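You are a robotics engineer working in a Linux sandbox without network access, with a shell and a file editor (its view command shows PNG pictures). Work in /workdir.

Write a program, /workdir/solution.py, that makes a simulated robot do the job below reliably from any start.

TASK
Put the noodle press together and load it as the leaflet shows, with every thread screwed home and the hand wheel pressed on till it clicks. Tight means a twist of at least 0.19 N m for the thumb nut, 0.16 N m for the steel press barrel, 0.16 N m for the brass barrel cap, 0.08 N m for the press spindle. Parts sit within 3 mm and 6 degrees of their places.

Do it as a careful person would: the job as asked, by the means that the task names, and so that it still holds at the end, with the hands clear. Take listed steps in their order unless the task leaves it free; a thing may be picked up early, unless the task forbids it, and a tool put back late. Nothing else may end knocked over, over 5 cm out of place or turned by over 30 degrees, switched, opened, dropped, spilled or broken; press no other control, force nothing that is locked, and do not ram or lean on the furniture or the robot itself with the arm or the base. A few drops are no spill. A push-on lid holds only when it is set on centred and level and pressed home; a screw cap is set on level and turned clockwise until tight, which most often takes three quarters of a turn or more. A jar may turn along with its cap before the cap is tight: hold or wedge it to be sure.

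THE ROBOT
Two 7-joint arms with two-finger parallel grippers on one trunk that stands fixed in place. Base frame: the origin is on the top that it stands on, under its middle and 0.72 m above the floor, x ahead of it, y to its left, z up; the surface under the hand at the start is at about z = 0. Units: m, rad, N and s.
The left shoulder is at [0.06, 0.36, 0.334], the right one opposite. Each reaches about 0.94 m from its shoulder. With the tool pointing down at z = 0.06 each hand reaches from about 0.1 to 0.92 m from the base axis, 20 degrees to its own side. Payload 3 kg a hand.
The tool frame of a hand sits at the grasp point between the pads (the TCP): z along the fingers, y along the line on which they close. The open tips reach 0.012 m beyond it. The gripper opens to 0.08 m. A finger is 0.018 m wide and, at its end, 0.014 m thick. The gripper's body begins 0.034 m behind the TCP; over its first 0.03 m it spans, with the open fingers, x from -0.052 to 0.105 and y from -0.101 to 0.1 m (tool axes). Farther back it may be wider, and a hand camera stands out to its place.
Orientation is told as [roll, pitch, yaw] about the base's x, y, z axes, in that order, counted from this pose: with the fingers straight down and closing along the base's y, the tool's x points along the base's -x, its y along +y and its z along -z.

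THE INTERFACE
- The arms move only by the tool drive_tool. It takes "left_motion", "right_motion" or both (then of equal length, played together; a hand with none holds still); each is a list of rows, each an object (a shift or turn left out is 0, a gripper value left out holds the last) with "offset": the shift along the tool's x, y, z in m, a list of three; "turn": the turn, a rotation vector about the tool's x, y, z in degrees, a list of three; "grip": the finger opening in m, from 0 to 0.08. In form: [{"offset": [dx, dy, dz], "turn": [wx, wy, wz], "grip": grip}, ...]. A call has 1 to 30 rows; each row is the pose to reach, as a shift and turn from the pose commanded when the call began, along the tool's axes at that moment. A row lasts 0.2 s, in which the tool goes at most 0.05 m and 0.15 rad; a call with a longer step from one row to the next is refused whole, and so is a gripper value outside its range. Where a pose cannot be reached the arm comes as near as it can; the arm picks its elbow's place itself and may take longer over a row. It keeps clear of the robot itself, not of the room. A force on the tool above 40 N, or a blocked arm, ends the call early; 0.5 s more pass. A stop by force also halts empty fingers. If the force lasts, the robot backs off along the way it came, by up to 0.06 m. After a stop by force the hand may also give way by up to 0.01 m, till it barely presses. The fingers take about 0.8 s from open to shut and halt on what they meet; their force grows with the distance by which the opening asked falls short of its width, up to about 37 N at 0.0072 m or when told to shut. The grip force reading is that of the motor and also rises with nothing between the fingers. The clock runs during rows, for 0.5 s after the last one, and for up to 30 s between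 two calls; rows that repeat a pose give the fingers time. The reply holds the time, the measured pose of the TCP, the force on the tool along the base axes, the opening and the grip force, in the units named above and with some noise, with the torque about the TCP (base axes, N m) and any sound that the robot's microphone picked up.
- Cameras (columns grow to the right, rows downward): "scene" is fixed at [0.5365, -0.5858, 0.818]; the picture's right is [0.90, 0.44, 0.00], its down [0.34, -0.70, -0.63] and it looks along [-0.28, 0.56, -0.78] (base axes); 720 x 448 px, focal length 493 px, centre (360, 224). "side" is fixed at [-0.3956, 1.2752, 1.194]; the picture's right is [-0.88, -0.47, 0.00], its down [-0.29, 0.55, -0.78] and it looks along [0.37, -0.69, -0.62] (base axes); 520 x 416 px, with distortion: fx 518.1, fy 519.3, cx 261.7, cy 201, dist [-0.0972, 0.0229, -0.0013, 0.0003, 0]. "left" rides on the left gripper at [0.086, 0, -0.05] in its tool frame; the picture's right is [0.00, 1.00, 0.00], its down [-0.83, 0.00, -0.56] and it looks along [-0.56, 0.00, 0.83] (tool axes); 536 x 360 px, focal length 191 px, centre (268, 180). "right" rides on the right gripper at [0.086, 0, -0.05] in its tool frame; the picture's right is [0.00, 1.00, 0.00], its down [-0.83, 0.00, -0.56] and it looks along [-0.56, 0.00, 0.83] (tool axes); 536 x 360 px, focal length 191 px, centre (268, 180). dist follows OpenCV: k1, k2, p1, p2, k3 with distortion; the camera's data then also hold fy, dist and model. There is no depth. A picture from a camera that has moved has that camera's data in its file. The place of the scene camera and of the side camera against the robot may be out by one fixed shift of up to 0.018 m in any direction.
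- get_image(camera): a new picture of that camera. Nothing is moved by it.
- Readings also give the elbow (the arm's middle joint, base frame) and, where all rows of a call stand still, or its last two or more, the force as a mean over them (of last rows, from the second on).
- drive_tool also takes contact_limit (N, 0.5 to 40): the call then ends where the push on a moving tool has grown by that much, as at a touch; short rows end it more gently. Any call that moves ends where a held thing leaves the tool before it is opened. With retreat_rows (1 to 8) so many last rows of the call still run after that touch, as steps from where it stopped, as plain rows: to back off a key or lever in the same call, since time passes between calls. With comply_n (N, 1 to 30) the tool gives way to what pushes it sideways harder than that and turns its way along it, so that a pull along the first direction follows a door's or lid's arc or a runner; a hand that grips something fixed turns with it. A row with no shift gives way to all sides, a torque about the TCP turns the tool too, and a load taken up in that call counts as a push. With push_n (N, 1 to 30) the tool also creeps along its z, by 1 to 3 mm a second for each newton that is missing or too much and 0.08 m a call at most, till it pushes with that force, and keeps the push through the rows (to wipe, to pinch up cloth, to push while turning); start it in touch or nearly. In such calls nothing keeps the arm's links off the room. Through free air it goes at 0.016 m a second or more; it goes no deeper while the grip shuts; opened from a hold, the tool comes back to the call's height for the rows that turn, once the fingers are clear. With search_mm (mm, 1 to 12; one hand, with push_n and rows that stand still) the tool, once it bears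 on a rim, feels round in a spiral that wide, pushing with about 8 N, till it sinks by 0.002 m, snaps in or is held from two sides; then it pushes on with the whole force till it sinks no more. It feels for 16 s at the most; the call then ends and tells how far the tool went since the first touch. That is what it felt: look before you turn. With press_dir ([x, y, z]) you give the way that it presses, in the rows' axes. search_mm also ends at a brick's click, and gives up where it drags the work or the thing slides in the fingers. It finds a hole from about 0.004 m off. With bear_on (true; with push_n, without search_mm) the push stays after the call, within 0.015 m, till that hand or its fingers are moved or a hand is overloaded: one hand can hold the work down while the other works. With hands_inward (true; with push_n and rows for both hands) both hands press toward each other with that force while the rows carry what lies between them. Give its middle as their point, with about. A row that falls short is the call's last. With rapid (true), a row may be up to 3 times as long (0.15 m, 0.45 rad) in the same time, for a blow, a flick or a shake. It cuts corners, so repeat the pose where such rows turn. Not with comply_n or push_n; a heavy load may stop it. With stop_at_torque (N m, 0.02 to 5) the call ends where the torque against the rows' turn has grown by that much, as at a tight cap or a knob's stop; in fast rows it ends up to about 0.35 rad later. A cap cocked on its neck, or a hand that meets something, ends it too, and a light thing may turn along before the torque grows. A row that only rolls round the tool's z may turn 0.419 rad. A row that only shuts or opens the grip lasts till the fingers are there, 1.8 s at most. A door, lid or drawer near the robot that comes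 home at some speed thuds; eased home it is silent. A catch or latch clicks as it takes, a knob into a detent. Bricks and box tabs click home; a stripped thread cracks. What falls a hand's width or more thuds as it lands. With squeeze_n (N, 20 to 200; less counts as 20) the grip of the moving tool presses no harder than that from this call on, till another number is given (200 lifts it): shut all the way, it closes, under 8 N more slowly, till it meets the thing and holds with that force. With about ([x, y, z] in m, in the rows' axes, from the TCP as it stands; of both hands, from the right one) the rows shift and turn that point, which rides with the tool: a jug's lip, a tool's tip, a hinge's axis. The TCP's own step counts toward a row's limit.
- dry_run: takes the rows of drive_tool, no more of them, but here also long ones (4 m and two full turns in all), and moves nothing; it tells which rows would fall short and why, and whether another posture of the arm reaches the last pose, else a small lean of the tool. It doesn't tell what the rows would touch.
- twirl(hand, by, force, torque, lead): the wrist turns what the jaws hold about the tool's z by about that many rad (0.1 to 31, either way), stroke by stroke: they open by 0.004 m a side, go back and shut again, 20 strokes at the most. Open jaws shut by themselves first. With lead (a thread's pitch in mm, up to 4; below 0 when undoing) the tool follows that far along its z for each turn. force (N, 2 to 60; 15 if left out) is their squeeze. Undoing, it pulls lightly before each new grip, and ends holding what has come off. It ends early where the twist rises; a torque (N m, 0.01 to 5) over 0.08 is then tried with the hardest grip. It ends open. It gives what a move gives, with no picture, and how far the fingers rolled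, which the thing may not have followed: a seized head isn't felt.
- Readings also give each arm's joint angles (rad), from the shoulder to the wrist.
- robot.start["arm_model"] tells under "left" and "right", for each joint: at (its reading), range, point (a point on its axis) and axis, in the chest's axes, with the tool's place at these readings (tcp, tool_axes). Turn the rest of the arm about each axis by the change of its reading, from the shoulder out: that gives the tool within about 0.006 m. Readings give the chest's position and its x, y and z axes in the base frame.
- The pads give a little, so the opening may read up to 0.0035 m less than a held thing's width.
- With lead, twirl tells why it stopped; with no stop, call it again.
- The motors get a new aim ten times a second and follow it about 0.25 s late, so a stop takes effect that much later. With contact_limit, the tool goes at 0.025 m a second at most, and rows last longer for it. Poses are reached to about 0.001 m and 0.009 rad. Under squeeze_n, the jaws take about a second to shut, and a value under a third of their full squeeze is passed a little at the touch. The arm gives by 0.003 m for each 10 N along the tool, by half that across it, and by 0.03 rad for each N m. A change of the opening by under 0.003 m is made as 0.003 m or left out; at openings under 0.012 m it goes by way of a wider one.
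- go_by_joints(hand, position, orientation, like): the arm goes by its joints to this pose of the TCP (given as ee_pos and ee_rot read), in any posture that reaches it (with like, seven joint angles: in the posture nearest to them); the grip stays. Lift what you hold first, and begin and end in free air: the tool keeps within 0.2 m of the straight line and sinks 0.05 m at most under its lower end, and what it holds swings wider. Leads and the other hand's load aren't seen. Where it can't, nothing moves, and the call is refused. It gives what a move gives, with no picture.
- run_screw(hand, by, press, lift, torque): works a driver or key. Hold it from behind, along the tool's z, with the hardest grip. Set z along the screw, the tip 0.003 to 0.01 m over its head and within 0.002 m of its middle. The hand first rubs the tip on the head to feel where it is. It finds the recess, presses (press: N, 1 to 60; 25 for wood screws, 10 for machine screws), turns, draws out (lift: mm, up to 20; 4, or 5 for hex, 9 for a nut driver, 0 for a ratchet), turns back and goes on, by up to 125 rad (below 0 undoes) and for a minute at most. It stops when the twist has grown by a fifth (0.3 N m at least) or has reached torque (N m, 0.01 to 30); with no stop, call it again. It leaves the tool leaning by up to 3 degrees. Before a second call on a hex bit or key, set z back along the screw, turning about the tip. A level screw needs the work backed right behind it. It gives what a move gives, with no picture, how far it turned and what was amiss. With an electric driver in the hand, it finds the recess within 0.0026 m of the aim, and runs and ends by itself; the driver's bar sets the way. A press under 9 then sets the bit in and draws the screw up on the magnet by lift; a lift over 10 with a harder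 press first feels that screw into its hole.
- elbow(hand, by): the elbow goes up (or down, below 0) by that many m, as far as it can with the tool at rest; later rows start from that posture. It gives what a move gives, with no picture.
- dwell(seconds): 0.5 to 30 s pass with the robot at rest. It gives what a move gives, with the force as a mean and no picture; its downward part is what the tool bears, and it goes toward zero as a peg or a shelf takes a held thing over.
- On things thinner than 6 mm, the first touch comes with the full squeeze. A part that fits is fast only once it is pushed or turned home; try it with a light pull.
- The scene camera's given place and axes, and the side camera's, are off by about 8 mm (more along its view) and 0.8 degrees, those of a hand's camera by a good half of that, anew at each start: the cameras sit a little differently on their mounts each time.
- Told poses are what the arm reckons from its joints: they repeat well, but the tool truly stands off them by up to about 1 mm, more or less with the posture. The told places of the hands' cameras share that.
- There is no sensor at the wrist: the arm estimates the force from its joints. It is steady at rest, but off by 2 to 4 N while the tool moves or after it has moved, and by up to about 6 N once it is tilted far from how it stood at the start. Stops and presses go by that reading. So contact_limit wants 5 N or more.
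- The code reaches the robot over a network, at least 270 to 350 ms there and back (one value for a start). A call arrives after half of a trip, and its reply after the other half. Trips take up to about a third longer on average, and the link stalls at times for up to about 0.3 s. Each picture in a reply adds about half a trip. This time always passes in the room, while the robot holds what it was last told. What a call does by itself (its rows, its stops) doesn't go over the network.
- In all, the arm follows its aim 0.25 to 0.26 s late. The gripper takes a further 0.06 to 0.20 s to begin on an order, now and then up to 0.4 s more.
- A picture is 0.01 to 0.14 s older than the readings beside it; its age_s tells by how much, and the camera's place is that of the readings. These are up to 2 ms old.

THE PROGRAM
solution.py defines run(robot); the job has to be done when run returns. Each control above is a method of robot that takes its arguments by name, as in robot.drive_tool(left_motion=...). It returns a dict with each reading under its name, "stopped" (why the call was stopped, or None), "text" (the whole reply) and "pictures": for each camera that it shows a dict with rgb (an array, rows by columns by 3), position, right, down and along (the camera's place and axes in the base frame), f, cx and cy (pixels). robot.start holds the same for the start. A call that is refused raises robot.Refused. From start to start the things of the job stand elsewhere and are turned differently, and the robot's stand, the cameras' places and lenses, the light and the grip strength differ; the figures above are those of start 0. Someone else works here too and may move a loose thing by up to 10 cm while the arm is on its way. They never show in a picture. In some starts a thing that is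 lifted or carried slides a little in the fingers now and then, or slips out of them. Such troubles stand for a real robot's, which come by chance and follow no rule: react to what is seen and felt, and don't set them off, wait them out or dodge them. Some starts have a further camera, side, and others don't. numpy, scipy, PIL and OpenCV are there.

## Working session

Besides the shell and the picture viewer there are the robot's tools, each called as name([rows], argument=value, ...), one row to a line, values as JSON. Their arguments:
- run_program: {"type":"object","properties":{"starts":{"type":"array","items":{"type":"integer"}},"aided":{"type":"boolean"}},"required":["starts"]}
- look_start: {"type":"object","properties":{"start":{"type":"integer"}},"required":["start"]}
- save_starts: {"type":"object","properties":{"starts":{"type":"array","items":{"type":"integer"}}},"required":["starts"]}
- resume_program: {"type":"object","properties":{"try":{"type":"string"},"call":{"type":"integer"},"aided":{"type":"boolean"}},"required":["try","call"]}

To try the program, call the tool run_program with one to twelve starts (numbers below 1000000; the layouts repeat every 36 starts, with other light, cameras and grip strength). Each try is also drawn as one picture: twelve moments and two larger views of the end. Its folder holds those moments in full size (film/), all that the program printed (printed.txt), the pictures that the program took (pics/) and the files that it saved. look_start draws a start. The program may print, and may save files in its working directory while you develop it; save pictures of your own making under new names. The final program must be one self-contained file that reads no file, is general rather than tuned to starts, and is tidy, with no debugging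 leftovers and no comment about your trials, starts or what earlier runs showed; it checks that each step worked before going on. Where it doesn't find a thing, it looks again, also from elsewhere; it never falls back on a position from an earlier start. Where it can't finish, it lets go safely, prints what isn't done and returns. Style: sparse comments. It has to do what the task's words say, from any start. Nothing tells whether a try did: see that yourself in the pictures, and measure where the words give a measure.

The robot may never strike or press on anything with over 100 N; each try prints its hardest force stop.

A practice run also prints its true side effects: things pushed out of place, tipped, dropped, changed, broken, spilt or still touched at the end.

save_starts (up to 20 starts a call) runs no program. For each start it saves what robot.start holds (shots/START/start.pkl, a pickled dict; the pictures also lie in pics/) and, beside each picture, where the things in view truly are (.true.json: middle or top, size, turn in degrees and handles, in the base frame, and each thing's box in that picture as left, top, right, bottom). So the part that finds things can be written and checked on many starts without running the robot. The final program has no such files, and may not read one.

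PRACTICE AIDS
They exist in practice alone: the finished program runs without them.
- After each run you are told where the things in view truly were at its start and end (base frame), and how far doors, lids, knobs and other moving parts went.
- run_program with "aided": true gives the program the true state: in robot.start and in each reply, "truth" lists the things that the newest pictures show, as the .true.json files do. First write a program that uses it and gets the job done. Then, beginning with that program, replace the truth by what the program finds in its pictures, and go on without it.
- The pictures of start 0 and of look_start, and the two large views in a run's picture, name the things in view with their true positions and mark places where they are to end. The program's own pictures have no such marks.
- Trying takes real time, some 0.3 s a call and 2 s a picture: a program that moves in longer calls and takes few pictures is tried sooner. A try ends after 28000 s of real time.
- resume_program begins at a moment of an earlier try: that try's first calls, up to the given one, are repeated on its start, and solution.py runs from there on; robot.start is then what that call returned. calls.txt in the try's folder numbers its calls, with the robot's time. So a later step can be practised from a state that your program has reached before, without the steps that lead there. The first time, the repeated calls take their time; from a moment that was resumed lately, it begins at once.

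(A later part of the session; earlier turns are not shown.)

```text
right -0.9 0 True 0.0 [-0.88, -0.16, -0.02, 2.47, -0.0, 1.29, 0.0] [-0.39, -0.19, -0.5, 2.47, -0.08, 1.29, 0.07] [ 0.4  0.2 -0.5] 62.6
right -0.1 0 True 0.0 [-0.08, -0.16, -0.02, 2.47, -0.0, 1.29, 0.0] [0.01, -0.16, -0.1, 2.46, -0.01, 1.29, 0.02] [0.4 0.7 0. ] 68.0
right 0.7 0 True 0.0 [0.72, -0.16, -0.02, 2.47, -0.0, 1.29, 0.0] [0.41, -0.18, 0.29, 2.47, 0.04, 1.29, -0.04] [-1.1 -0.5  0.6] 72.7
right 1.3 0 True 0.0 [1.32, -0.16, -0.02, 2.47, -0.0, 1.29, 0.0] [0.71, -0.2, 0.58, 2.46, 0.09, 1.3, -0.09] [-0.2  0.   0. ] 76.9
right 1.1 1 True 0.0 [1.11, -0.25, -0.01, 2.61, -0.0, 0.78, -3.0] [0.94, -0.25, 0.16, 2.6, 0.06, 0.79, -3.04] [-0.3  0.3  0.2] 86.0
right 0.6 1 True 0.0 [0.61, -0.16, -0.01, 2.46, -0.0, 0.85, -3.0] [0.67, -0.17, -0.07, 2.46, -0.02, 0.85, -2.99] [0.4 0.1 0.7] 90.2
right -0.2 1 True 0.0 [-0.19, -0.29, -0.01, 2.58, -0.0, 0.84, -3.0] [0.22, -0.31, -0.42, 2.58, -0.16, 0.85, -2.88] [-0.3 -0.4 -0.5] 95.1
right -0.9 0.5 True 0.2 [-0.81, -0.23, -0.03, 2.58, -0.28, 0.83, -1.25] [-0.39, -0.26, -0.44, 2.57, -0.41, 0.87, -1.15] [ 0.5 -0.1  0.2] 103.1
park True
== saved survey call 79 t 107.5
dry real s 38.0629198551178

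start 46: the program ran to its end; ended at 134 s after 138 calls; force stops 0; side effects: none; picture: runs/012_start46/film.png
truly, at the start (base frame, m): press leg middle [0.434, 0.252, 0.048], turned -97.0 degrees; press leg middle [0.428, 0.202, 0.048], turned -97.0 degrees; green catch dish middle [0.29, 0.182, 0.011], turned -171.0 degrees; blue press bridge middle [0.435, 0.0, 0.01], turned -90.0 degrees; pierced brass die middle [0.372, -0.381, 0.004], turned 8.0 degrees; red seal ring middle [0.162, -0.193, 0.004], turned 16.0 degrees; rice dough plug middle [0.416, -0.288, 0.017], turned -38.0 degrees; wooden piston middle [0.172, 0.107, 0.011], turned -20.0 degrees; thumb nut middle [0.245, 0.078, 0.008], turned -66.0 degrees; thumb nut middle [0.2, 0.209, 0.008], turned 15.0 degrees; steel press barrel middle [0.25, -0.225, 0.032], turned -10.0 degrees; brass barrel cap middle [0.178, -0.065, 0.013], turned -72.0 degrees; press spindle middle [0.442, 0.124, 0.011], turned 38.0 degrees; black hand wheel middle [0.335, -0.184, 0.009], turned -25.0 degrees; leaflet middle [0.62, 0.021, 0.121], turned -89.0 degrees; pan support middle [0.357, 0.369, 0.048], turned 0.0 degrees
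truly, at the end (base frame, m): press leg middle [0.434, 0.252, 0.048], turned -97.0 degrees; press leg middle [0.428, 0.202, 0.048], turned -97.0 degrees; green catch dish middle [0.29, 0.182, 0.011], turned -171.0 degrees; blue press bridge middle [0.435, 0.0, 0.01], turned -90.0 degrees; pierced brass die middle [0.372, -0.381, 0.004], turned 8.0 degrees; red seal ring middle [0.162, -0.193, 0.004], turned 16.0 degrees; rice dough plug middle [0.416, -0.288, 0.017], turned -38.0 degrees; wooden piston middle [0.172, 0.107, 0.011], turned -20.0 degrees; thumb nut middle [0.245, 0.078, 0.008], turned -66.0 degrees; thumb nut middle [0.2, 0.209, 0.008], turned 15.0 degrees; steel press barrel middle [0.25, -0.225, 0.032], turned -10.0 degrees; brass barrel cap middle [0.178, -0.065, 0.013], turned -72.0 degrees; press spindle middle [0.442, 0.124, 0.011], turned 38.0 degrees; black hand wheel middle [0.335, -0.184, 0.009], turned -25.0 degrees; burner frame middle [0.326, 0.67, 0.023], turned -90.0 degrees; small dough ball middle [0.22, -0.725, 0.021], turned -20.0 degrees
park left True [357.  697.9 294.6] [-0.33, -0.28, -0.5, 2.44, -0.16, 0.96, -0.68]
park right True [ 356.1 -697.1  294.7] [-0.33, -0.28, -0.5, 2.44, -0.16, 0.96, -0.68]
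left -0.9 0 True 0.0 [-0.88, -0.16, -0.02, 2.47, -0.0, 1.29, 0.0] [-0.44, -0.18, -0.46, 2.47, -0.07, 1.28, 0.07] [ 0.2  0.2 -0.8] 13.9
left -0.1 0 True 0.0 [-0.08, -0.16, -0.02, 2.47, -0.0, 1.29, 0.0] [-0.04, -0.16, -0.06, 2.46, -0.01, 1.29, 0.0] [ 0.8  0.5 -0.7] 19.4
left 0.7 0 True 0.0 [0.72, -0.16, -0.02, 2.47, -0.0, 1.29, 0.0] [0.36, -0.17, 0.33, 2.46, 0.05, 1.3, -0.04] [ 0.1 -0.1 -0.7] 24.0
left 1.3 0 True 0.0 [1.32, -0.16, -0.02, 2.47, -0.0, 1.29, 0.0] [0.67, -0.2, 0.62, 2.46, 0.1, 1.3, -0.1] [-0.8  0.2  0.3] 28.2
left 1.1 1 True 0.0 [1.11, -0.25, -0.01, 2.61, -0.0, 0.78, -3.0] [0.92, -0.26, 0.19, 2.61, 0.06, 0.78, -3.04] [-1.  -0.6  0.1] 37.3
left 0.6 1 True 0.0 [0.61, -0.16, -0.01, 2.46, -0.0, 0.85, -3.0] [0.65, -0.16, -0.04, 2.46, -0.0, 0.85, -3.0] [ 0.5 -0.8  0.5] 42.3
left -0.2 1 True 0.0 [-0.19, -0.29, -0.01, 2.58, -0.0, 0.84, -3.0] [0.2, -0.32, -0.4, 2.58, -0.17, 0.86, -2.86] [-0.6 -1.1  1.4] 48.6
left -0.9 0.5 True 0.2 [-0.81, -0.23, -0.03, 2.58, -0.28, 0.83, -1.25] [-0.41, -0.25, -0.43, 2.57, -0.41, 0.87, -1.15] [0.  0.4 0. ] 57.4
park True
right -0.9 0 True 0.0 [-0.88, -0.16, -0.02, 2.47, -0.0, 1.29, 0.0] [-0.44, -0.18, -0.46, 2.47, -0.07, 1.29, 0.07] [ 0.7 -0.3 -0.7] 64.8
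right -0.1 0 True 0.0 [-0.08, -0.16, -0.02, 2.47, -0.0, 1.29, 0.0] [-0.04, -0.17, -0.06, 2.47, -0.01, 1.29, 0.01] [-0.4  0.8  0.1] 69.4
right 0.7 0 True 0.0 [0.72, -0.16, -0.02, 2.47, -0.0, 1.29, 0.0] [0.37, -0.18, 0.33, 2.47, 0.05, 1.29, -0.04] [-0.6  0.2  0.6] 74.1
right 1.3 0 True 0.0 [1.32, -0.16, -0.02, 2.47, -0.0, 1.29, 0.0] [0.67, -0.2, 0.62, 2.46, 0.1, 1.31, -0.1] [-0.8 -0.6  0.8] 78.4
right 1.1 1 True 0.0 [1.11, -0.25, -0.01, 2.61, -0.0, 0.78, -3.0] [0.92, -0.25, 0.19, 2.6, 0.06, 0.78, -3.04] [0.3 0.4 0.5] 87.6
right 0.6 1 True 0.0 [0.61, -0.16, -0.01, 2.46, -0.0, 0.85, -3.0] [0.65, -0.16, -0.05, 2.46, -0.01, 0.85, -3.0] [-0.4 -0.7 -1.6] 91.9
right -0.2 1 True 0.0 [-0.19, -0.29, -0.01, 2.58, -0.0, 0.84, -3.0] [0.2, -0.3, -0.4, 2.58, -0.15, 0.85, -2.88] [ 0.3  1.2 -1.5] 97.5
right -0.9 0.5 True 0.2 [-0.81, -0.23, -0.03, 2.58, -0.28, 0.83, -1.25] [-0.41, -0.25, -0.43, 2.58, -0.4, 0.86, -1.16] [ 0.7  0.2 -0.7] 106.3
park True
== saved survey call 78 t 110.7
dry real s 40.29063701629639

start 47: the program ran to its end; ended at 128 s after 138 calls; force stops 0; side effects: none; picture: runs/012_start47/film.png
truly, at the start (base frame, m): press leg middle [0.376, 0.289, 0.048], turned -69.0 degrees; press leg middle [0.394, 0.242, 0.048], turned -69.0 degrees; green catch dish middle [0.221, 0.304, 0.011], turned 2.0 degrees; blue press bridge middle [0.431, 0.03, 0.01], turned 102.0 degrees; pierced brass die middle [0.097, -0.113, 0.004], turned 87.0 degrees; red seal ring middle [0.184, 0.026, 0.004], turned -7.0 degrees; rice dough plug middle [0.336, -0.276, 0.017], turned 163.0 degrees; wooden piston middle [0.175, -0.08, 0.011], turned 162.0 degrees; thumb nut middle [0.163, 0.197, 0.008], turned -110.0 degrees; thumb nut middle [0.248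, 0.196, 0.008], turned -161.0 degrees; steel press barrel middle [0.469, -0.314, 0.032], turned -154.0 degrees; brass barrel cap middle [0.221, 0.104, 0.013], turned -69.0 degrees; press spindle middle [0.529, 0.255, 0.011], turned -44.0 degrees; black hand wheel middle [0.283, -0.117, 0.009], turned 89.0 degrees; leaflet middle [0.614, 0.0, 0.121], turned -90.0 degrees; pan support middle [0.357, 0.419, 0.048], turned 0.0 degrees
truly, at the end (base frame, m): press leg middle [0.376, 0.289, 0.048], turned -69.0 degrees; press leg middle [0.394, 0.242, 0.048], turned -69.0 degrees; green catch dish middle [0.221, 0.304, 0.011], turned 2.0 degrees; blue press bridge middle [0.431, 0.03, 0.01], turned 102.0 degrees; pierced brass die middle [0.097, -0.113, 0.004], turned 87.0 degrees; red seal ring middle [0.184, 0.026, 0.004], turned -7.0 degrees; rice dough plug middle [0.336, -0.276, 0.017], turned 163.0 degrees; wooden piston middle [0.175, -0.08, 0.011], turned 162.0 degrees; thumb nut middle [0.163, 0.197, 0.008], turned -110.0 degrees; thumb nut middle [0.248, 0.196, 0.008], turned -161.0 degrees; steel press barrel middle [0.469, -0.314, 0.032], turned -154.0 degrees; brass barrel cap middle [0.221, 0.104, 0.013], turned -69.0 degrees; press spindle middle [0.529, 0.255, 0.011], turned -44.0 degrees; black hand wheel middle [0.283, -0.117, 0.009], turned 89.0 degrees; pan support middle [0.357, 0.551, 0.048], turned 0.0 degrees; burner frame middle [0.326, 0.72, 0.023], turned -90.0 degrees
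park left True [357.4 697.3 294.7] [-0.38, -0.28, -0.46, 2.44, -0.14, 0.95, -0.69]
park right True [ 355.  -697.6  294.4] [-0.24, -0.3, -0.6, 2.44, -0.2, 0.96, -0.65]
left -0.9 0 True 0.0 [-0.88, -0.16, -0.02, 2.47, -0.0, 1.29, 0.0] [-0.48, -0.18, -0.41, 2.47, -0.06, 1.29, 0.06] [ 0.2  0.3 -0.6] 13.9
left -0.1 0 True 0.0 [-0.08, -0.16, -0.02, 2.47, -0.0, 1.29, 0.0] [-0.08, -0.16, -0.02, 2.46, -0.0, 1.29, 0.01] [ 0.5 -0.6 -1. ] 19.1
left 0.7 0 True 0.0 [0.72, -0.16, -0.02, 2.47, -0.0, 1.29, 0.0] [0.33, -0.18, 0.37, 2.47, 0.05, 1.3, -0.05] [-0.5  0.3  1.3] 23.7
left 1.3 0 True 0.0 [1.32, -0.16, -0.02, 2.47, -0.0, 1.29, 0.0] [0.64, -0.21, 0.66, 2.47, 0.1, 1.3, -0.1] [-0.7  1.  -0.2] 27.9
left 1.1 1 True 0.0 [1.11, -0.25, -0.01, 2.61, -0.0, 0.78, -3.0] [0.9, -0.25, 0.21, 2.6, 0.08, 0.79, -3.06] [ 0.1  0.2 -0.6] 36.7
left 0.6 1 True 0.0 [0.61, -0.16, -0.01, 2.46, -0.0, 0.85, -3.0] [0.63, -0.17, -0.03, 2.46, -0.01, 0.85, -3.0] [0.4 0.3 0.1] 40.9
left -0.2 1 True 0.0 [-0.19, -0.29, -0.01, 2.58, -0.0, 0.84, -3.0] [0.19, -0.3, -0.38, 2.58, -0.16, 0.86, -2.88] [ 0.3 -0.6  0. ] 46.5
left -0.9 0.5 True 0.2 [-0.81, -0.23, -0.03, 2.58, -0.28, 0.83, -1.25] [-0.42, -0.25, -0.42, 2.58, -0.4, 0.87, -1.15] [0.1 0.2 0.4] 55.3
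park True
right -0.9 0 True 0.0 [-0.88, -0.16, -0.02, 2.47, -0.0, 1.29, 0.0] [-0.32, -0.2, -0.57, 2.47, -0.1, 1.28, 0.09] [-0.3  0.4 -0.7] 62.4
right -0.1 0 True 0.0 [-0.08, -0.16, -0.02, 2.47, -0.0, 1.29, 0.0] [0.08, -0.17, -0.18, 2.46, -0.02, 1.3, 0.02] [ 0.3 -0.3  0.9] 67.0
right 0.7 0 True 0.0 [0.72, -0.16, -0.02, 2.47, -0.0, 1.29, 0.0] [0.47, -0.17, 0.23, 2.46, 0.03, 1.3, -0.03] [-0.5  0.2  0.6] 71.4
right 1.3 0 True 0.0 [1.32, -0.16, -0.02, 2.47, -0.0, 1.29, 0.0] [0.77, -0.19, 0.53, 2.47, 0.08, 1.29, -0.07] [-0.4 -0.2 -0.8] 75.4
right 1.1 1 True 0.0 [1.11, -0.25, -0.01, 2.61, -0.0, 0.78, -3.0] [0.98, -0.25, 0.12, 2.6, 0.04, 0.78, -3.03] [-0.   0.6 -0.1] 84.3
right 0.6 1 True 0.0 [0.61, -0.16, -0.01, 2.46, -0.0, 0.85, -3.0] [0.71, -0.17, -0.11, 2.46, -0.01, 0.85, -2.99] [ 0.4 -0.5  0.1] 88.5
right -0.2 1 True 0.0 [-0.19, -0.29, -0.01, 2.58, -0.0, 0.84, -3.0] [0.25, -0.32, -0.45, 2.58, -0.19, 0.86, -2.86] [1.  0.4 1.3] 94.0
right -0.9 0.5 True 0.2 [-0.81, -0.23, -0.03, 2.58, -0.28, 0.83, -1.25] [-0.37, -0.26, -0.47, 2.58, -0.42, 0.87, -1.14] [-0.2 -0.  -0.4] 102.7
park True
== saved survey call 78 t 107.0
dry real s 40.832512855529785
```

```bash
cd /workdir; ls runs; cat runs/*_start41/printed.txt | cut -c1-250; du -sh runs
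```

```text
003_start4
004_start0
005_start5
006_start0
007_start0
008_start0
009_start0
010_start0
011_start0
012_start36
012_start37
012_start38
012_start39
012_start40
012_start41
012_start42
012_start43
012_start44
012_start45
012_start46
012_start47
park right True [ 356.6 -697.7  294. ] [-1.23, -0.27, 0.37, 2.45, 0.11, 0.94, -0.89]
park left True [355.5 696.8 295.4] [-0.3, -0.29, -0.53, 2.45, -0.18, 0.96, -0.66]
left -0.9 0 True 0.0 [-0.88, -0.16, -0.02, 2.47, -0.0, 1.29, 0.0] [-0.41, -0.18, -0.48, 2.46, -0.07, 1.29, 0.08] [ 0.8  0.3 -0.5] 14.8
left -0.1 0 True 0.0 [-0.08, -0.16, -0.02, 2.47, -0.0, 1.29, 0.0] [-0.01, -0.17, -0.09, 2.47, -0.02, 1.29, 0.02] [-0.  -0.6  0.5] 19.5
left 0.7 0 True 0.0 [0.72, -0.16, -0.02, 2.47, -0.0, 1.29, 0.0] [0.39, -0.18, 0.3, 2.47, 0.04, 1.29, -0.05] [-0.8  0.2  0.1] 24.1
left 1.3 0 True 0.0 [1.32, -0.16, -0.02, 2.47, -0.0, 1.29, 0.0] [0.7, -0.2, 0.6, 2.47, 0.1, 1.3, -0.09] [-0.5  0.2 -0.6] 28.4
left 1.1 1 True 0.0 [1.11, -0.25, -0.01, 2.61, -0.0, 0.78, -3.0] [0.93, -0.25, 0.18, 2.6, 0.06, 0.79, -3.05] [0.7 0.3 0.1] 37.5
left 0.6 1 True 0.0 [0.61, -0.17, -0.01, 2.46, -0.0, 0.85, -3.0] [0.66, -0.17, -0.06, 2.46, -0.01, 0.85, -2.99] [ 0.   0.6 -0.2] 42.0
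left -0.2 1 True 0.0 [-0.19, -0.29, -0.01, 2.58, -0.0, 0.84, -3.0] [0.21, -0.31, -0.42, 2.58, -0.16, 0.86, -2.88] [-1.   0.3  0.3] 46.9
left -0.9 0.5 True 0.2 [-0.81, -0.23, -0.03, 2.58, -0.28, 0.84, -1.25] [-0.4, -0.25, -0.44, 2.57, -0.4, 0.87, -1.16] [ 0.3 -0.1 -0.2] 55.0
park True
right -0.9 0 True 0.0 [-0.88, -0.16, -0.02, 2.47, -0.0, 1.29, 0.0] [-1.36, -0.18, 0.45, 2.47, 0.07, 1.29, -0.07] [-0.3  0.8 -0.4] 62.5
right -0.1 0 True 0.0 [-0.08, -0.16, -0.02, 2.47, -0.0, 1.29, 0.0] [-0.98, -0.24, 0.87, 2.46, 0.16, 1.31, -0.14] [ 1.3 -0.1 -0.3] 67.3
right 0.7 0 True 0.0 [0.72, -0.16, -0.02, 2.47, -0.0, 1.29, 0.0] [-0.48, -0.42, 1.15, 2.46, 0.31, 1.35, -0.3] [-1.6 -0.  -0.3] 71.9
right 1.3 0 True 0.0 [1.32, -0.16, -0.02, 2.47, -0.0, 1.29, 0.0] [-0.02, -0.58, 1.26, 2.44, 0.45, 1.4, -0.43] [-0.1  0.1  0.3] 76.2
right 1.1 1 True 0.0 [1.11, -0.25, -0.01, 2.61, -0.0, 0.78, -3.0] [0.57, -0.29, 0.54, 2.6, 0.21, 0.8, -3.16] [ 0.5 -0.5  0.2] 85.3
right 0.6 1 True 0.0 [0.61, -0.17, -0.01, 2.46, -0.0, 0.85, -3.0] [0.3, -0.17, 0.3, 2.46, 0.06, 0.86, -3.05] [-0.5 -0.3 -0.8] 90.2
right -0.2 1 True 0.0 [-0.19, -0.29, -0.01, 2.58, -0.0, 0.84, -3.0] [-0.14, -0.29, -0.06, 2.59, -0.02, 0.85, -2.98] [-1.4  0.6 -0.3] 95.2
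right -0.9 0.5 True 0.2 [-0.81, -0.23, -0.03, 2.58, -0.28, 0.84, -1.25] [-0.74, -0.23, -0.09, 2.58, -0.3, 0.84, -1.23] [ 0.3  0.6 -0.3] 104.0
park True
== saved survey call 79 t 108.6
dry real s 42.70957350730896
372M	runs
```

```bash
cd /workdir; ls; ls dev tmp; wc -l dev/*.py
```

```text
dev
pics
runs
shots
solution.py
start0
tmp
dev:
kin.py
motion.py
shapes.py
vision.py
x1.py
x2.py
x3.py
x3run.py
x4run.py
x5.py
x5run.py
x6run.py

tmp:
T.pkl
a.png
dv.py
lay.png
lay.py
leaf0.png
lens0.pkl
m0.png
m1.png
m1.py
m2.png
m2.py
m3.py
m4.py
mock.py
mont.py
plot.py
q1.py
q2.py
q3.py
q4.py
t1.py
t2.py
t3.py
t5.py
v.py
   78 dev/kin.py
  216 dev/motion.py
   19 dev/shapes.py
  277 dev/vision.py
   43 dev/x1.py
   50 dev/x2.py
  120 dev/x3.py
   12 dev/x3run.py
   21 dev/x4run.py
  131 dev/x5.py
   18 dev/x5run.py
   29 dev/x6run.py
 1014 total
```

```bash
cd /workdir; cat dev/kin.py dev/motion.py
```

```text
import cv2
import numpy as np
from scipy.spatial.transform import Rotation

UP = np.array([0.0, 0.0, 1.0])
DOWN = np.diag([-1.0, 1.0, -1.0])
MIRROR = np.diag([1.0, -1.0, 1.0])
UPPER, FORE, CRANK, WRIST, HAND = 0.316, 0.384, 0.0825, 0.088, 0.207
POLE = np.linspace([-0.015, 0.0, 0.06], [-0.17, 0.0, 0.86], 20)
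FOOT = np.array([[0, 0, -0.29, 0.078], [0, 0, -0.21, 0.066], [0, 0, -0.14, 0.06], [0, 0, -0.07, 0.06],
                 *([x, y, -0.315, 0.055] for x in (-0.04, -0.1) for y in (-0.042, 0.042))])
PARKED = np.array([-0.85, -0.25, 0, 2.45, 0, 0.94, -0.8])
RESTS = np.array([[-0.25, 0, 2.36, 0, 1.03], [-0.25, 0, 2.0, 0, 1.39]])


def turn(axis, angle):
    """Rotation matrices about x (0), y (1) or z (2) for an array of angles."""
    angle = np.asarray(angle, float)
    out = np.zeros(angle.shape + (3, 3))
    i, j = (axis + 1) % 3, (axis + 2) % 3
    out[..., axis, axis] = 1
    out[..., i, i] = out[..., j, j] = np.cos(angle)
    out[..., j, i] = np.sin(angle)
    out[..., i, j] = -np.sin(angle)
    return out


class Chain:
    def __init__(self, side, start):
        model = start['arm_model'][side]
        self.flip = MIRROR if side == 'left' else np.eye(3)
        self.shoulder = np.array(start['chest position']) + model['point'][0]
        self.low, self.high = np.array(model['range']).T

    def frames(self, q):
        q = np.atleast_2d(q)
        upper = turn(2, q[:, 0]) @ turn(1, q[:, 1]) @ turn(2, q[:, 2])
        elbow = upper @ [CRANK, 0, UPPER]
        fore = upper @ turn(1, q[:, 3])
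        wrist = elbow + fore @ [-CRANK, 0, FORE]
        roll = fore @ turn(2, q[:, 4])
        head = roll @ turn(1, q[:, 5])
        tool = head @ turn(2, q[:, 6])
        tcp = wrist + head @ [-WRIST, 0, HAND]
        return upper, elbow, fore, wrist, roll, head, tool, tcp

    def solve(self, p, R):
        """All postures within the joint ranges that give this pose, for a sweep of the last joint."""
        p, R = self.flip @ (p - self.shoulder), self.flip @ R @ self.flip
        q7 = np.arange(self.low[6], self.high[6], 0.05)
        head = R @ turn(2, -q7)
        wrist = p - head @ [-WRIST, 0, HAND]
        a, b = np.hypot(UPPER, CRANK), np.hypot(FORE, CRANK)
        bend = ((wrist ** 2).sum(1) - a * a - b * b) / (2 * a * b)
        q4 = np.arctan2(CRANK, UPPER) + np.arctan2(CRANK, FORE) + np.arccos(np.clip(bend, -1, 1))
        v = turn(1, -q4) @ [CRANK, 0, UPPER] + [-CRANK, 0, FORE]
        seen = np.einsum('nji,nj->ni', head, wrist)
        sine = -seen[:, 1] / v[:, 0]
        ok = (abs(bend) < 1) & (abs(sine) < 1)
        head, q4, q7, v, seen, sine = (x[ok] for x in (head, q4, q7, v, seen, sine))
        q5 = np.arcsin(sine)
        q6 = wrap(np.arctan2(v[:, 0] * np.cos(q5), v[:, 2]) - np.arctan2(seen[:, 0], seen[:, 2]) - 1.3) + 1.3
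        u = head @ turn(1, -q6) @ turn(2, -q5) @ turn(1, -q4)
        out = []
        for s in (1, -1):
            q1 = np.arctan2(s * u[:, 1, 2], s * u[:, 0, 2])
            q3 = np.arctan2(s * u[:, 2, 1], -s * u[:, 2, 0])
            out.append(np.stack([q1, s * np.arccos(np.clip(u[:, 2, 2], -1, 1)), q3, q4, q5, q6, q7], 1))
        out = np.concatenate(out)
        return out[((out > self.low) & (out < self.high)).all(1)]


def wrap(angle):
    return (angle + np.pi) % (2 * np.pi) - np.pi


def down(yaw):
    return turn(2, yaw) @ DOWN


def unit(v):
    return np.asarray(v, float) / np.linalg.norm(v)


def lean(direction, angle):
    """The rotation that tips the vertical toward a level direction."""
    return Rotation.from_rotvec(angle * unit(np.cross(UP, direction))).as_matrix()


def angle_between(A, B):
    return np.arccos(np.clip(((A * B).sum((-1, -2)) - 1) / 2, -1, 1))


def prism(points, yaw=0.0):
    """An upright eight-sided block round some points, as planes (normal, distance)."""
    a = yaw + np.arange(8) * np.pi / 4
    normals = np.vstack([np.c_[np.cos(a), np.sin(a), 0 * a], UP])
    return np.c_[normals, (np.asarray(points) @ normals.T).max(0)]


def clearance(blocks, centres, radii):
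    """The least gap between convex blocks and each set of balls."""
    gap = np.full(centres.shape[:-2], 1.0)
    for planes in blocks:
        distance = (centres @ planes[:, :3].T - planes[:, 3]).max(-1) - radii
        gap = np.minimum(gap, distance.min(-1))
    return gap


def ball_gap(centres, radii, others, other_radii):
    apart = np.linalg.norm(centres[..., :, None, :] - others[..., None, :, :], axis=-1)
    return (apart - radii[:, None] - other_radii).min((-1, -2))


def hand_balls(opening):
    """Balls (x, y, z, radius) that cover the hand, in the tool's axes."""
    balls = [(x, y, -0.048, 0.014) for x in (-0.008, 0.008) for y in np.linspace(-0.088, 0.088, 11)]
    balls += [(0, y, -0.072, 0.032) for y in np.linspace(-0.072, 0.072, 7)]
    balls += [(0, y, -0.125, 0.045) for y in (-0.045, 0, 0.045)] + [(0, 0, -0.17, 0.05)]
    balls += [(0.088, 0, -0.054, 0.024), (0.06, 0, -0.07, 0.016)]
    for s in (-1, 1):
        balls += [(x, s * (opening / 2 + y), z, r) for x in (-0.004, 0.004)
                  for y, z, r in ((0.007, 0.005, 0.007), (0.008, -0.005, 0.008), (0.014, -0.022, 0.012))]
    return np.array(balls)


def hand_gap(p, R, blocks, balls):
    return clearance(blocks, p[..., None, :] + balls[:, :3] @ R.swapaxes(-1, -2), balls[:, 3])


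def straight(p0, R0, p1, R1, speed=0.22):
    """The poses, one to a row, along a straight line."""
    twist = Rotation.from_matrix(R0.T @ R1).as_rotvec()
    count = int(max(np.linalg.norm(p1 - p0) / (0.2 * speed), np.linalg.norm(twist) / 0.13)) + 1
    return [(p0 + (p1 - p0) * f, R0 @ Rotation.from_rotvec(twist * f).as_matrix()) for f in np.arange(1, count + 1) / count]


class Arm(Chain):
    def __init__(self, bot, side):
        super().__init__(side, bot.robot.start)
        self.bot, self.side = bot, side
        self.outward = 1 if side == 'left' else -1
        self.load = np.zeros((0, 4))

    def reading(self, name):
        return np.array(self.bot.last[f'{self.side}_{name}'])

    p = property(lambda self: self.reading('ee_pos'))
    R = property(lambda self: Rotation.from_euler('xyz', self.reading('ee_rot')).as_matrix() @ DOWN)
    q = property(lambda self: self.reading('joint angles'))
    force = property(lambda self: self.reading('wrist_force'))
    opening = property(lambda self: float(self.reading('opening')))
    twin = property(lambda self: next(arm for arm in self.bot.arms if arm is not self))

    def poses(self, Q):
        tool, tcp = self.frames(Q)[6:]
        return tcp @ self.flip + self.shoulder, self.flip @ tool @ self.flip

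    def balls(self, Q):
        """Balls that cover the arm: 12 for its foot and upper arm, 5 for its forearm, 4 for its wrist, 6 for its hand."""
        Q = np.atleast_2d(Q)
        upper, elbow, fore, wrist, roll, head, tool, tcp = self.frames(Q)
        across, bend = 0.07 * turn(2, Q[:, 0])[:, :, 1], elbow - CRANK * fore[:, :, 0]
        crown = wrist - WRIST * head[:, :, 0]
        parts = [(0 * elbow + foot[:3], foot[3]) for foot in FOOT]
        parts += [(across, 0.06), (-across, 0.06), (0.11 * upper[:, :, 2], 0.06), (0.22 * upper[:, :, 2], 0.06)]
        parts += [(elbow, 0.1)] + [(bend + (wrist - bend) * f, 0.062) for f in (0.25, 0.45, 0.65, 0.85)]
        parts += [(wrist, 0.058), (wrist - 0.07 * self.outward * roll[:, :, 1], 0.055),
                  (crown - 0.035 * head[:, :, 2], 0.05), (crown + 0.03 * head[:, :, 2], 0.05)]
        parts += [(tcp + tool @ np.array(at), r) for at, r in (
            ((0, -0.07, -0.07), 0.036), ((0, 0, -0.09), 0.045), ((0, 0.07, -0.07), 0.036),
            ((0.088, 0, -0.054), 0.024), ((0, -0.04, -0.005), 0.018), ((0, 0.04, -0.005), 0.018))]
        centres, radii = zip(*parts)
        return np.stack(centres, 1) @ self.flip + self.shoulder, np.array(radii)

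    def gaps(self, Q, blocks, twin_q):
        """The least gap to the robot's own body, and that of the arm's links to the room."""
        centres, radii = self.balls(Q)
        own = ball_gap(centres[:, 17:], radii[17:], centres[:, :12], radii[:12])
        others, other_radii = self.twin.balls(twin_q)
        others, other_radii = np.vstack([others[0], POLE]), np.r_[other_radii, np.full(len(POLE), 0.03)]
        own = np.minimum(own, ball_gap(centres[:, 10:], radii[10:], others, other_radii))
        return own, clearance(blocks, centres[:, 13:21], radii[13:21])

    def strain(self, Q, blocks):
        """A cost for each posture: low in the middle of the joints' ranges and away from everything."""
        margin = np.minimum(Q - self.low, self.high - Q)
        own, room = self.gaps(Q, blocks, PARKED)
        cost = 2 * (np.clip(1 - margin / [0.3, 0.3, 0.3, 0.2, 0.3, 0.3, 0.5], 0, 1) ** 2).sum(1)
        cost += abs(Q[:, 2]) + 0.6 * abs(Q[:, 4]) + 0.5 * np.clip(abs(Q[:, 0]) - 1.8, 0, 9) + 3 * np.clip(0.9 - Q[:, 3], 0, 9)
        cost += 4 * np.clip(1 - own / 0.05, 0, 9) ** 2 + 4 * np.clip(1 - room / 0.04, 0, 9) ** 2
        return np.where((own > 0.005) & (room > 0.005) & (margin.min(1) > 0.02), cost, np.inf)

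    def posture(self, poses, blocks):
        """The best posture for the first pose from which the following ones are reached smoothly, and its cost."""
        later = None
        for p, R in reversed(poses):
            Q = self.solve(p, R)
            Q = Q[(abs(Q[:, 2]) < 1.3) & (abs(Q[:, 4]) < 1.45)]
            cost = self.strain(Q, blocks) if len(Q) else np.zeros(0)
            if later is not None and len(Q):
                step = np.linalg.norm(Q[:, None] - later[0], axis=-1)
                cost = (np.maximum(cost[:, None], later[1]) + np.where(step > 1.2, np.inf, 0.5 * step)).min(1)
            later = Q[cost < np.inf], cost[cost < np.inf]
            if not len(later[0]):
                return None, np.inf
        return later[0][later[1].argmin()], later[1].min()

    def rows(self, poses):
        p0, R0 = self.p, self.R
        return [{'offset': list(R0.T @ (p - p0)), 'turn': list(Rotation.from_matrix(R0.T @ R).as_rotvec(degrees=True))}
                for p, R in poses]

    def reaches(self, poses):
        picked = [poses[i] for i in np.unique(np.linspace(0, len(poses) - 1, 30).round().astype(int))]
        try:
            return 'every row is in reach' in self.bot.ask('dry_run', **{self.side + '_motion': self.rows(picked)})
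        except self.bot.robot.Refused:
            return False

    def play(self, rows, **options):
        return self.bot.call('drive_tool', **{self.side + '_motion': rows}, **options)['stopped']

    def drive(self, poses, grip=None, **options):
        """Plays poses as rows; tells whether the tool got to the last."""
        while poses:
            rows, (p, R), poses = self.rows(poses[:20]), poses[:20][-1], poses[20:]
            if grip is not None:
                rows = [dict(row, grip=float(grip)) for row in rows]
            if self.play(rows, **options) or np.linalg.norm(self.p - p) > 0.005 or angle_between(self.R, R) > 0.02 + 0.03 * (not poses):
                return False
        return True

    def line(self, p=None, R=None, speed=0.22, rest=0, **options):
        poses = straight(self.p, self.R, self.p if p is None else p, self.R if R is None else R, speed)
        return self.drive(poses + poses[-1:] * rest, **options)

    def grip(self, opening, **options):
        self.play([{'grip': float(np.clip(opening, 0, 0.08))}], **options)

    def swing(self, q0, q1, start):
        """The tool's poses, one to a row, while the joints go evenly from q0 to q1."""
        p, R = self.poses(np.linspace(q0, q1, 200))
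        fade = np.linspace(1, 0, 200)[:, None]
        p = p + (start[0] - p[0]) * fade
        R = Rotation.from_rotvec(Rotation.from_matrix(start[1] @ R[0].T).as_rotvec() * fade).as_matrix() @ R
        way = np.cumsum(np.maximum(np.linalg.norm(np.diff(p, axis=0), axis=1) / 0.04, angle_between(R[1:], R[:-1]) / 0.11))
        picked = np.searchsorted(way, np.linspace(0, way[-1], int(way[-1]) + 2)[1:] - 1e-9) + 1
        return [(p[i], R[i]) for i in picked]

    def sweep_gap(self, q0, q1, blocks):
        Q = np.linspace(q0, q1, int(abs(q1 - q0).max() / 0.05) + 4)
        own, room = self.gaps(Q, blocks, self.twin.q)
        hand = hand_gap(*self.poses(Q), blocks, np.vstack([hand_balls(self.opening), self.load]))
        return min(hand.min(), room.min(), own.min() + 0.005)

    def lifted(self, q, heights):
        """The postures that follow from q as the tool rises; None where it cannot."""
        p, R = (x[0] for x in self.poses(q))
        out = [q]
        for height in heights[1:]:
            Q = self.solve(p + height * UP, R) if q is not None else ()
            Q = Q[abs(Q - q).max(1) < 0.8] if len(Q) else Q
            cost = np.linalg.norm(Q - q, axis=1) + 0.3 * self.strain(Q, []) if len(Q) else np.array([np.inf])
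            q = Q[cost.argmin()] if cost.min() < np.inf else None
            out.append(q)
        return out

    def routes(self, goal, blocks):
        """Ways to a posture, each as legs of poses: rise, swing (by way of a rest posture if need be), sink."""
        heights = (0, 0.025, 0.05, 0.08, 0.11, 0.15, 0.2, 0.25)
        starts, ends = ([(h, q) for h, q in zip(heights, self.lifted(x, heights)) if q is not None] for x in (self.q, goal))
        pairs = sorted(((a, b) for a in starts for b in ends), key=lambda pair: pair[0][0] ** 1.3 + pair[1][0] ** 1.3)
        ways = [next(((a, [], b) for a, b in pairs if self.sweep_gap(a[1], b[1], blocks) > 0.02), None)]
        for k in range(len(RESTS) + 1):
            if ways[-1]:
                (rise, q), vias, (sink, end) = ways[-1]
                legs = [straight(self.p, self.R, self.p + rise * UP, self.R)] if rise else []
                for stop in vias + [end]:
                    legs.append(self.swing(q, stop, legs[-1][-1] if legs else (self.p, self.R)))
                    q = stop
                yield legs + [straight(*legs[-1][-1], legs[-1][-1][0] - sink * UP, legs[-1][-1][1])] * bool(sink)
            if k < len(RESTS):
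                vias = [np.r_[np.clip(x[0], -1.0, 1.0), RESTS[k], x[6]] for x in (self.q, goal)]
                a = next((a for a in starts if self.sweep_gap(a[1], vias[0], blocks) > 0.012), None)
                b = next((b for b in ends if self.sweep_gap(vias[1], b[1], blocks) > 0.012), None)
                ways.append(a and b and self.sweep_gap(*vias, blocks) > 0.012 and (a, vias, b))

    def travel(self, goal, blocks, then=(), grip=None):
        """Goes to a posture's pose, if the poses that are to follow are in reach as well."""
        for legs in self.routes(goal, blocks):
            if self.reaches(sum(legs, []) + list(then)):
                return all(self.drive(leg, grip=grip if leg is legs[-1] else None) for leg in legs)
        return False
```

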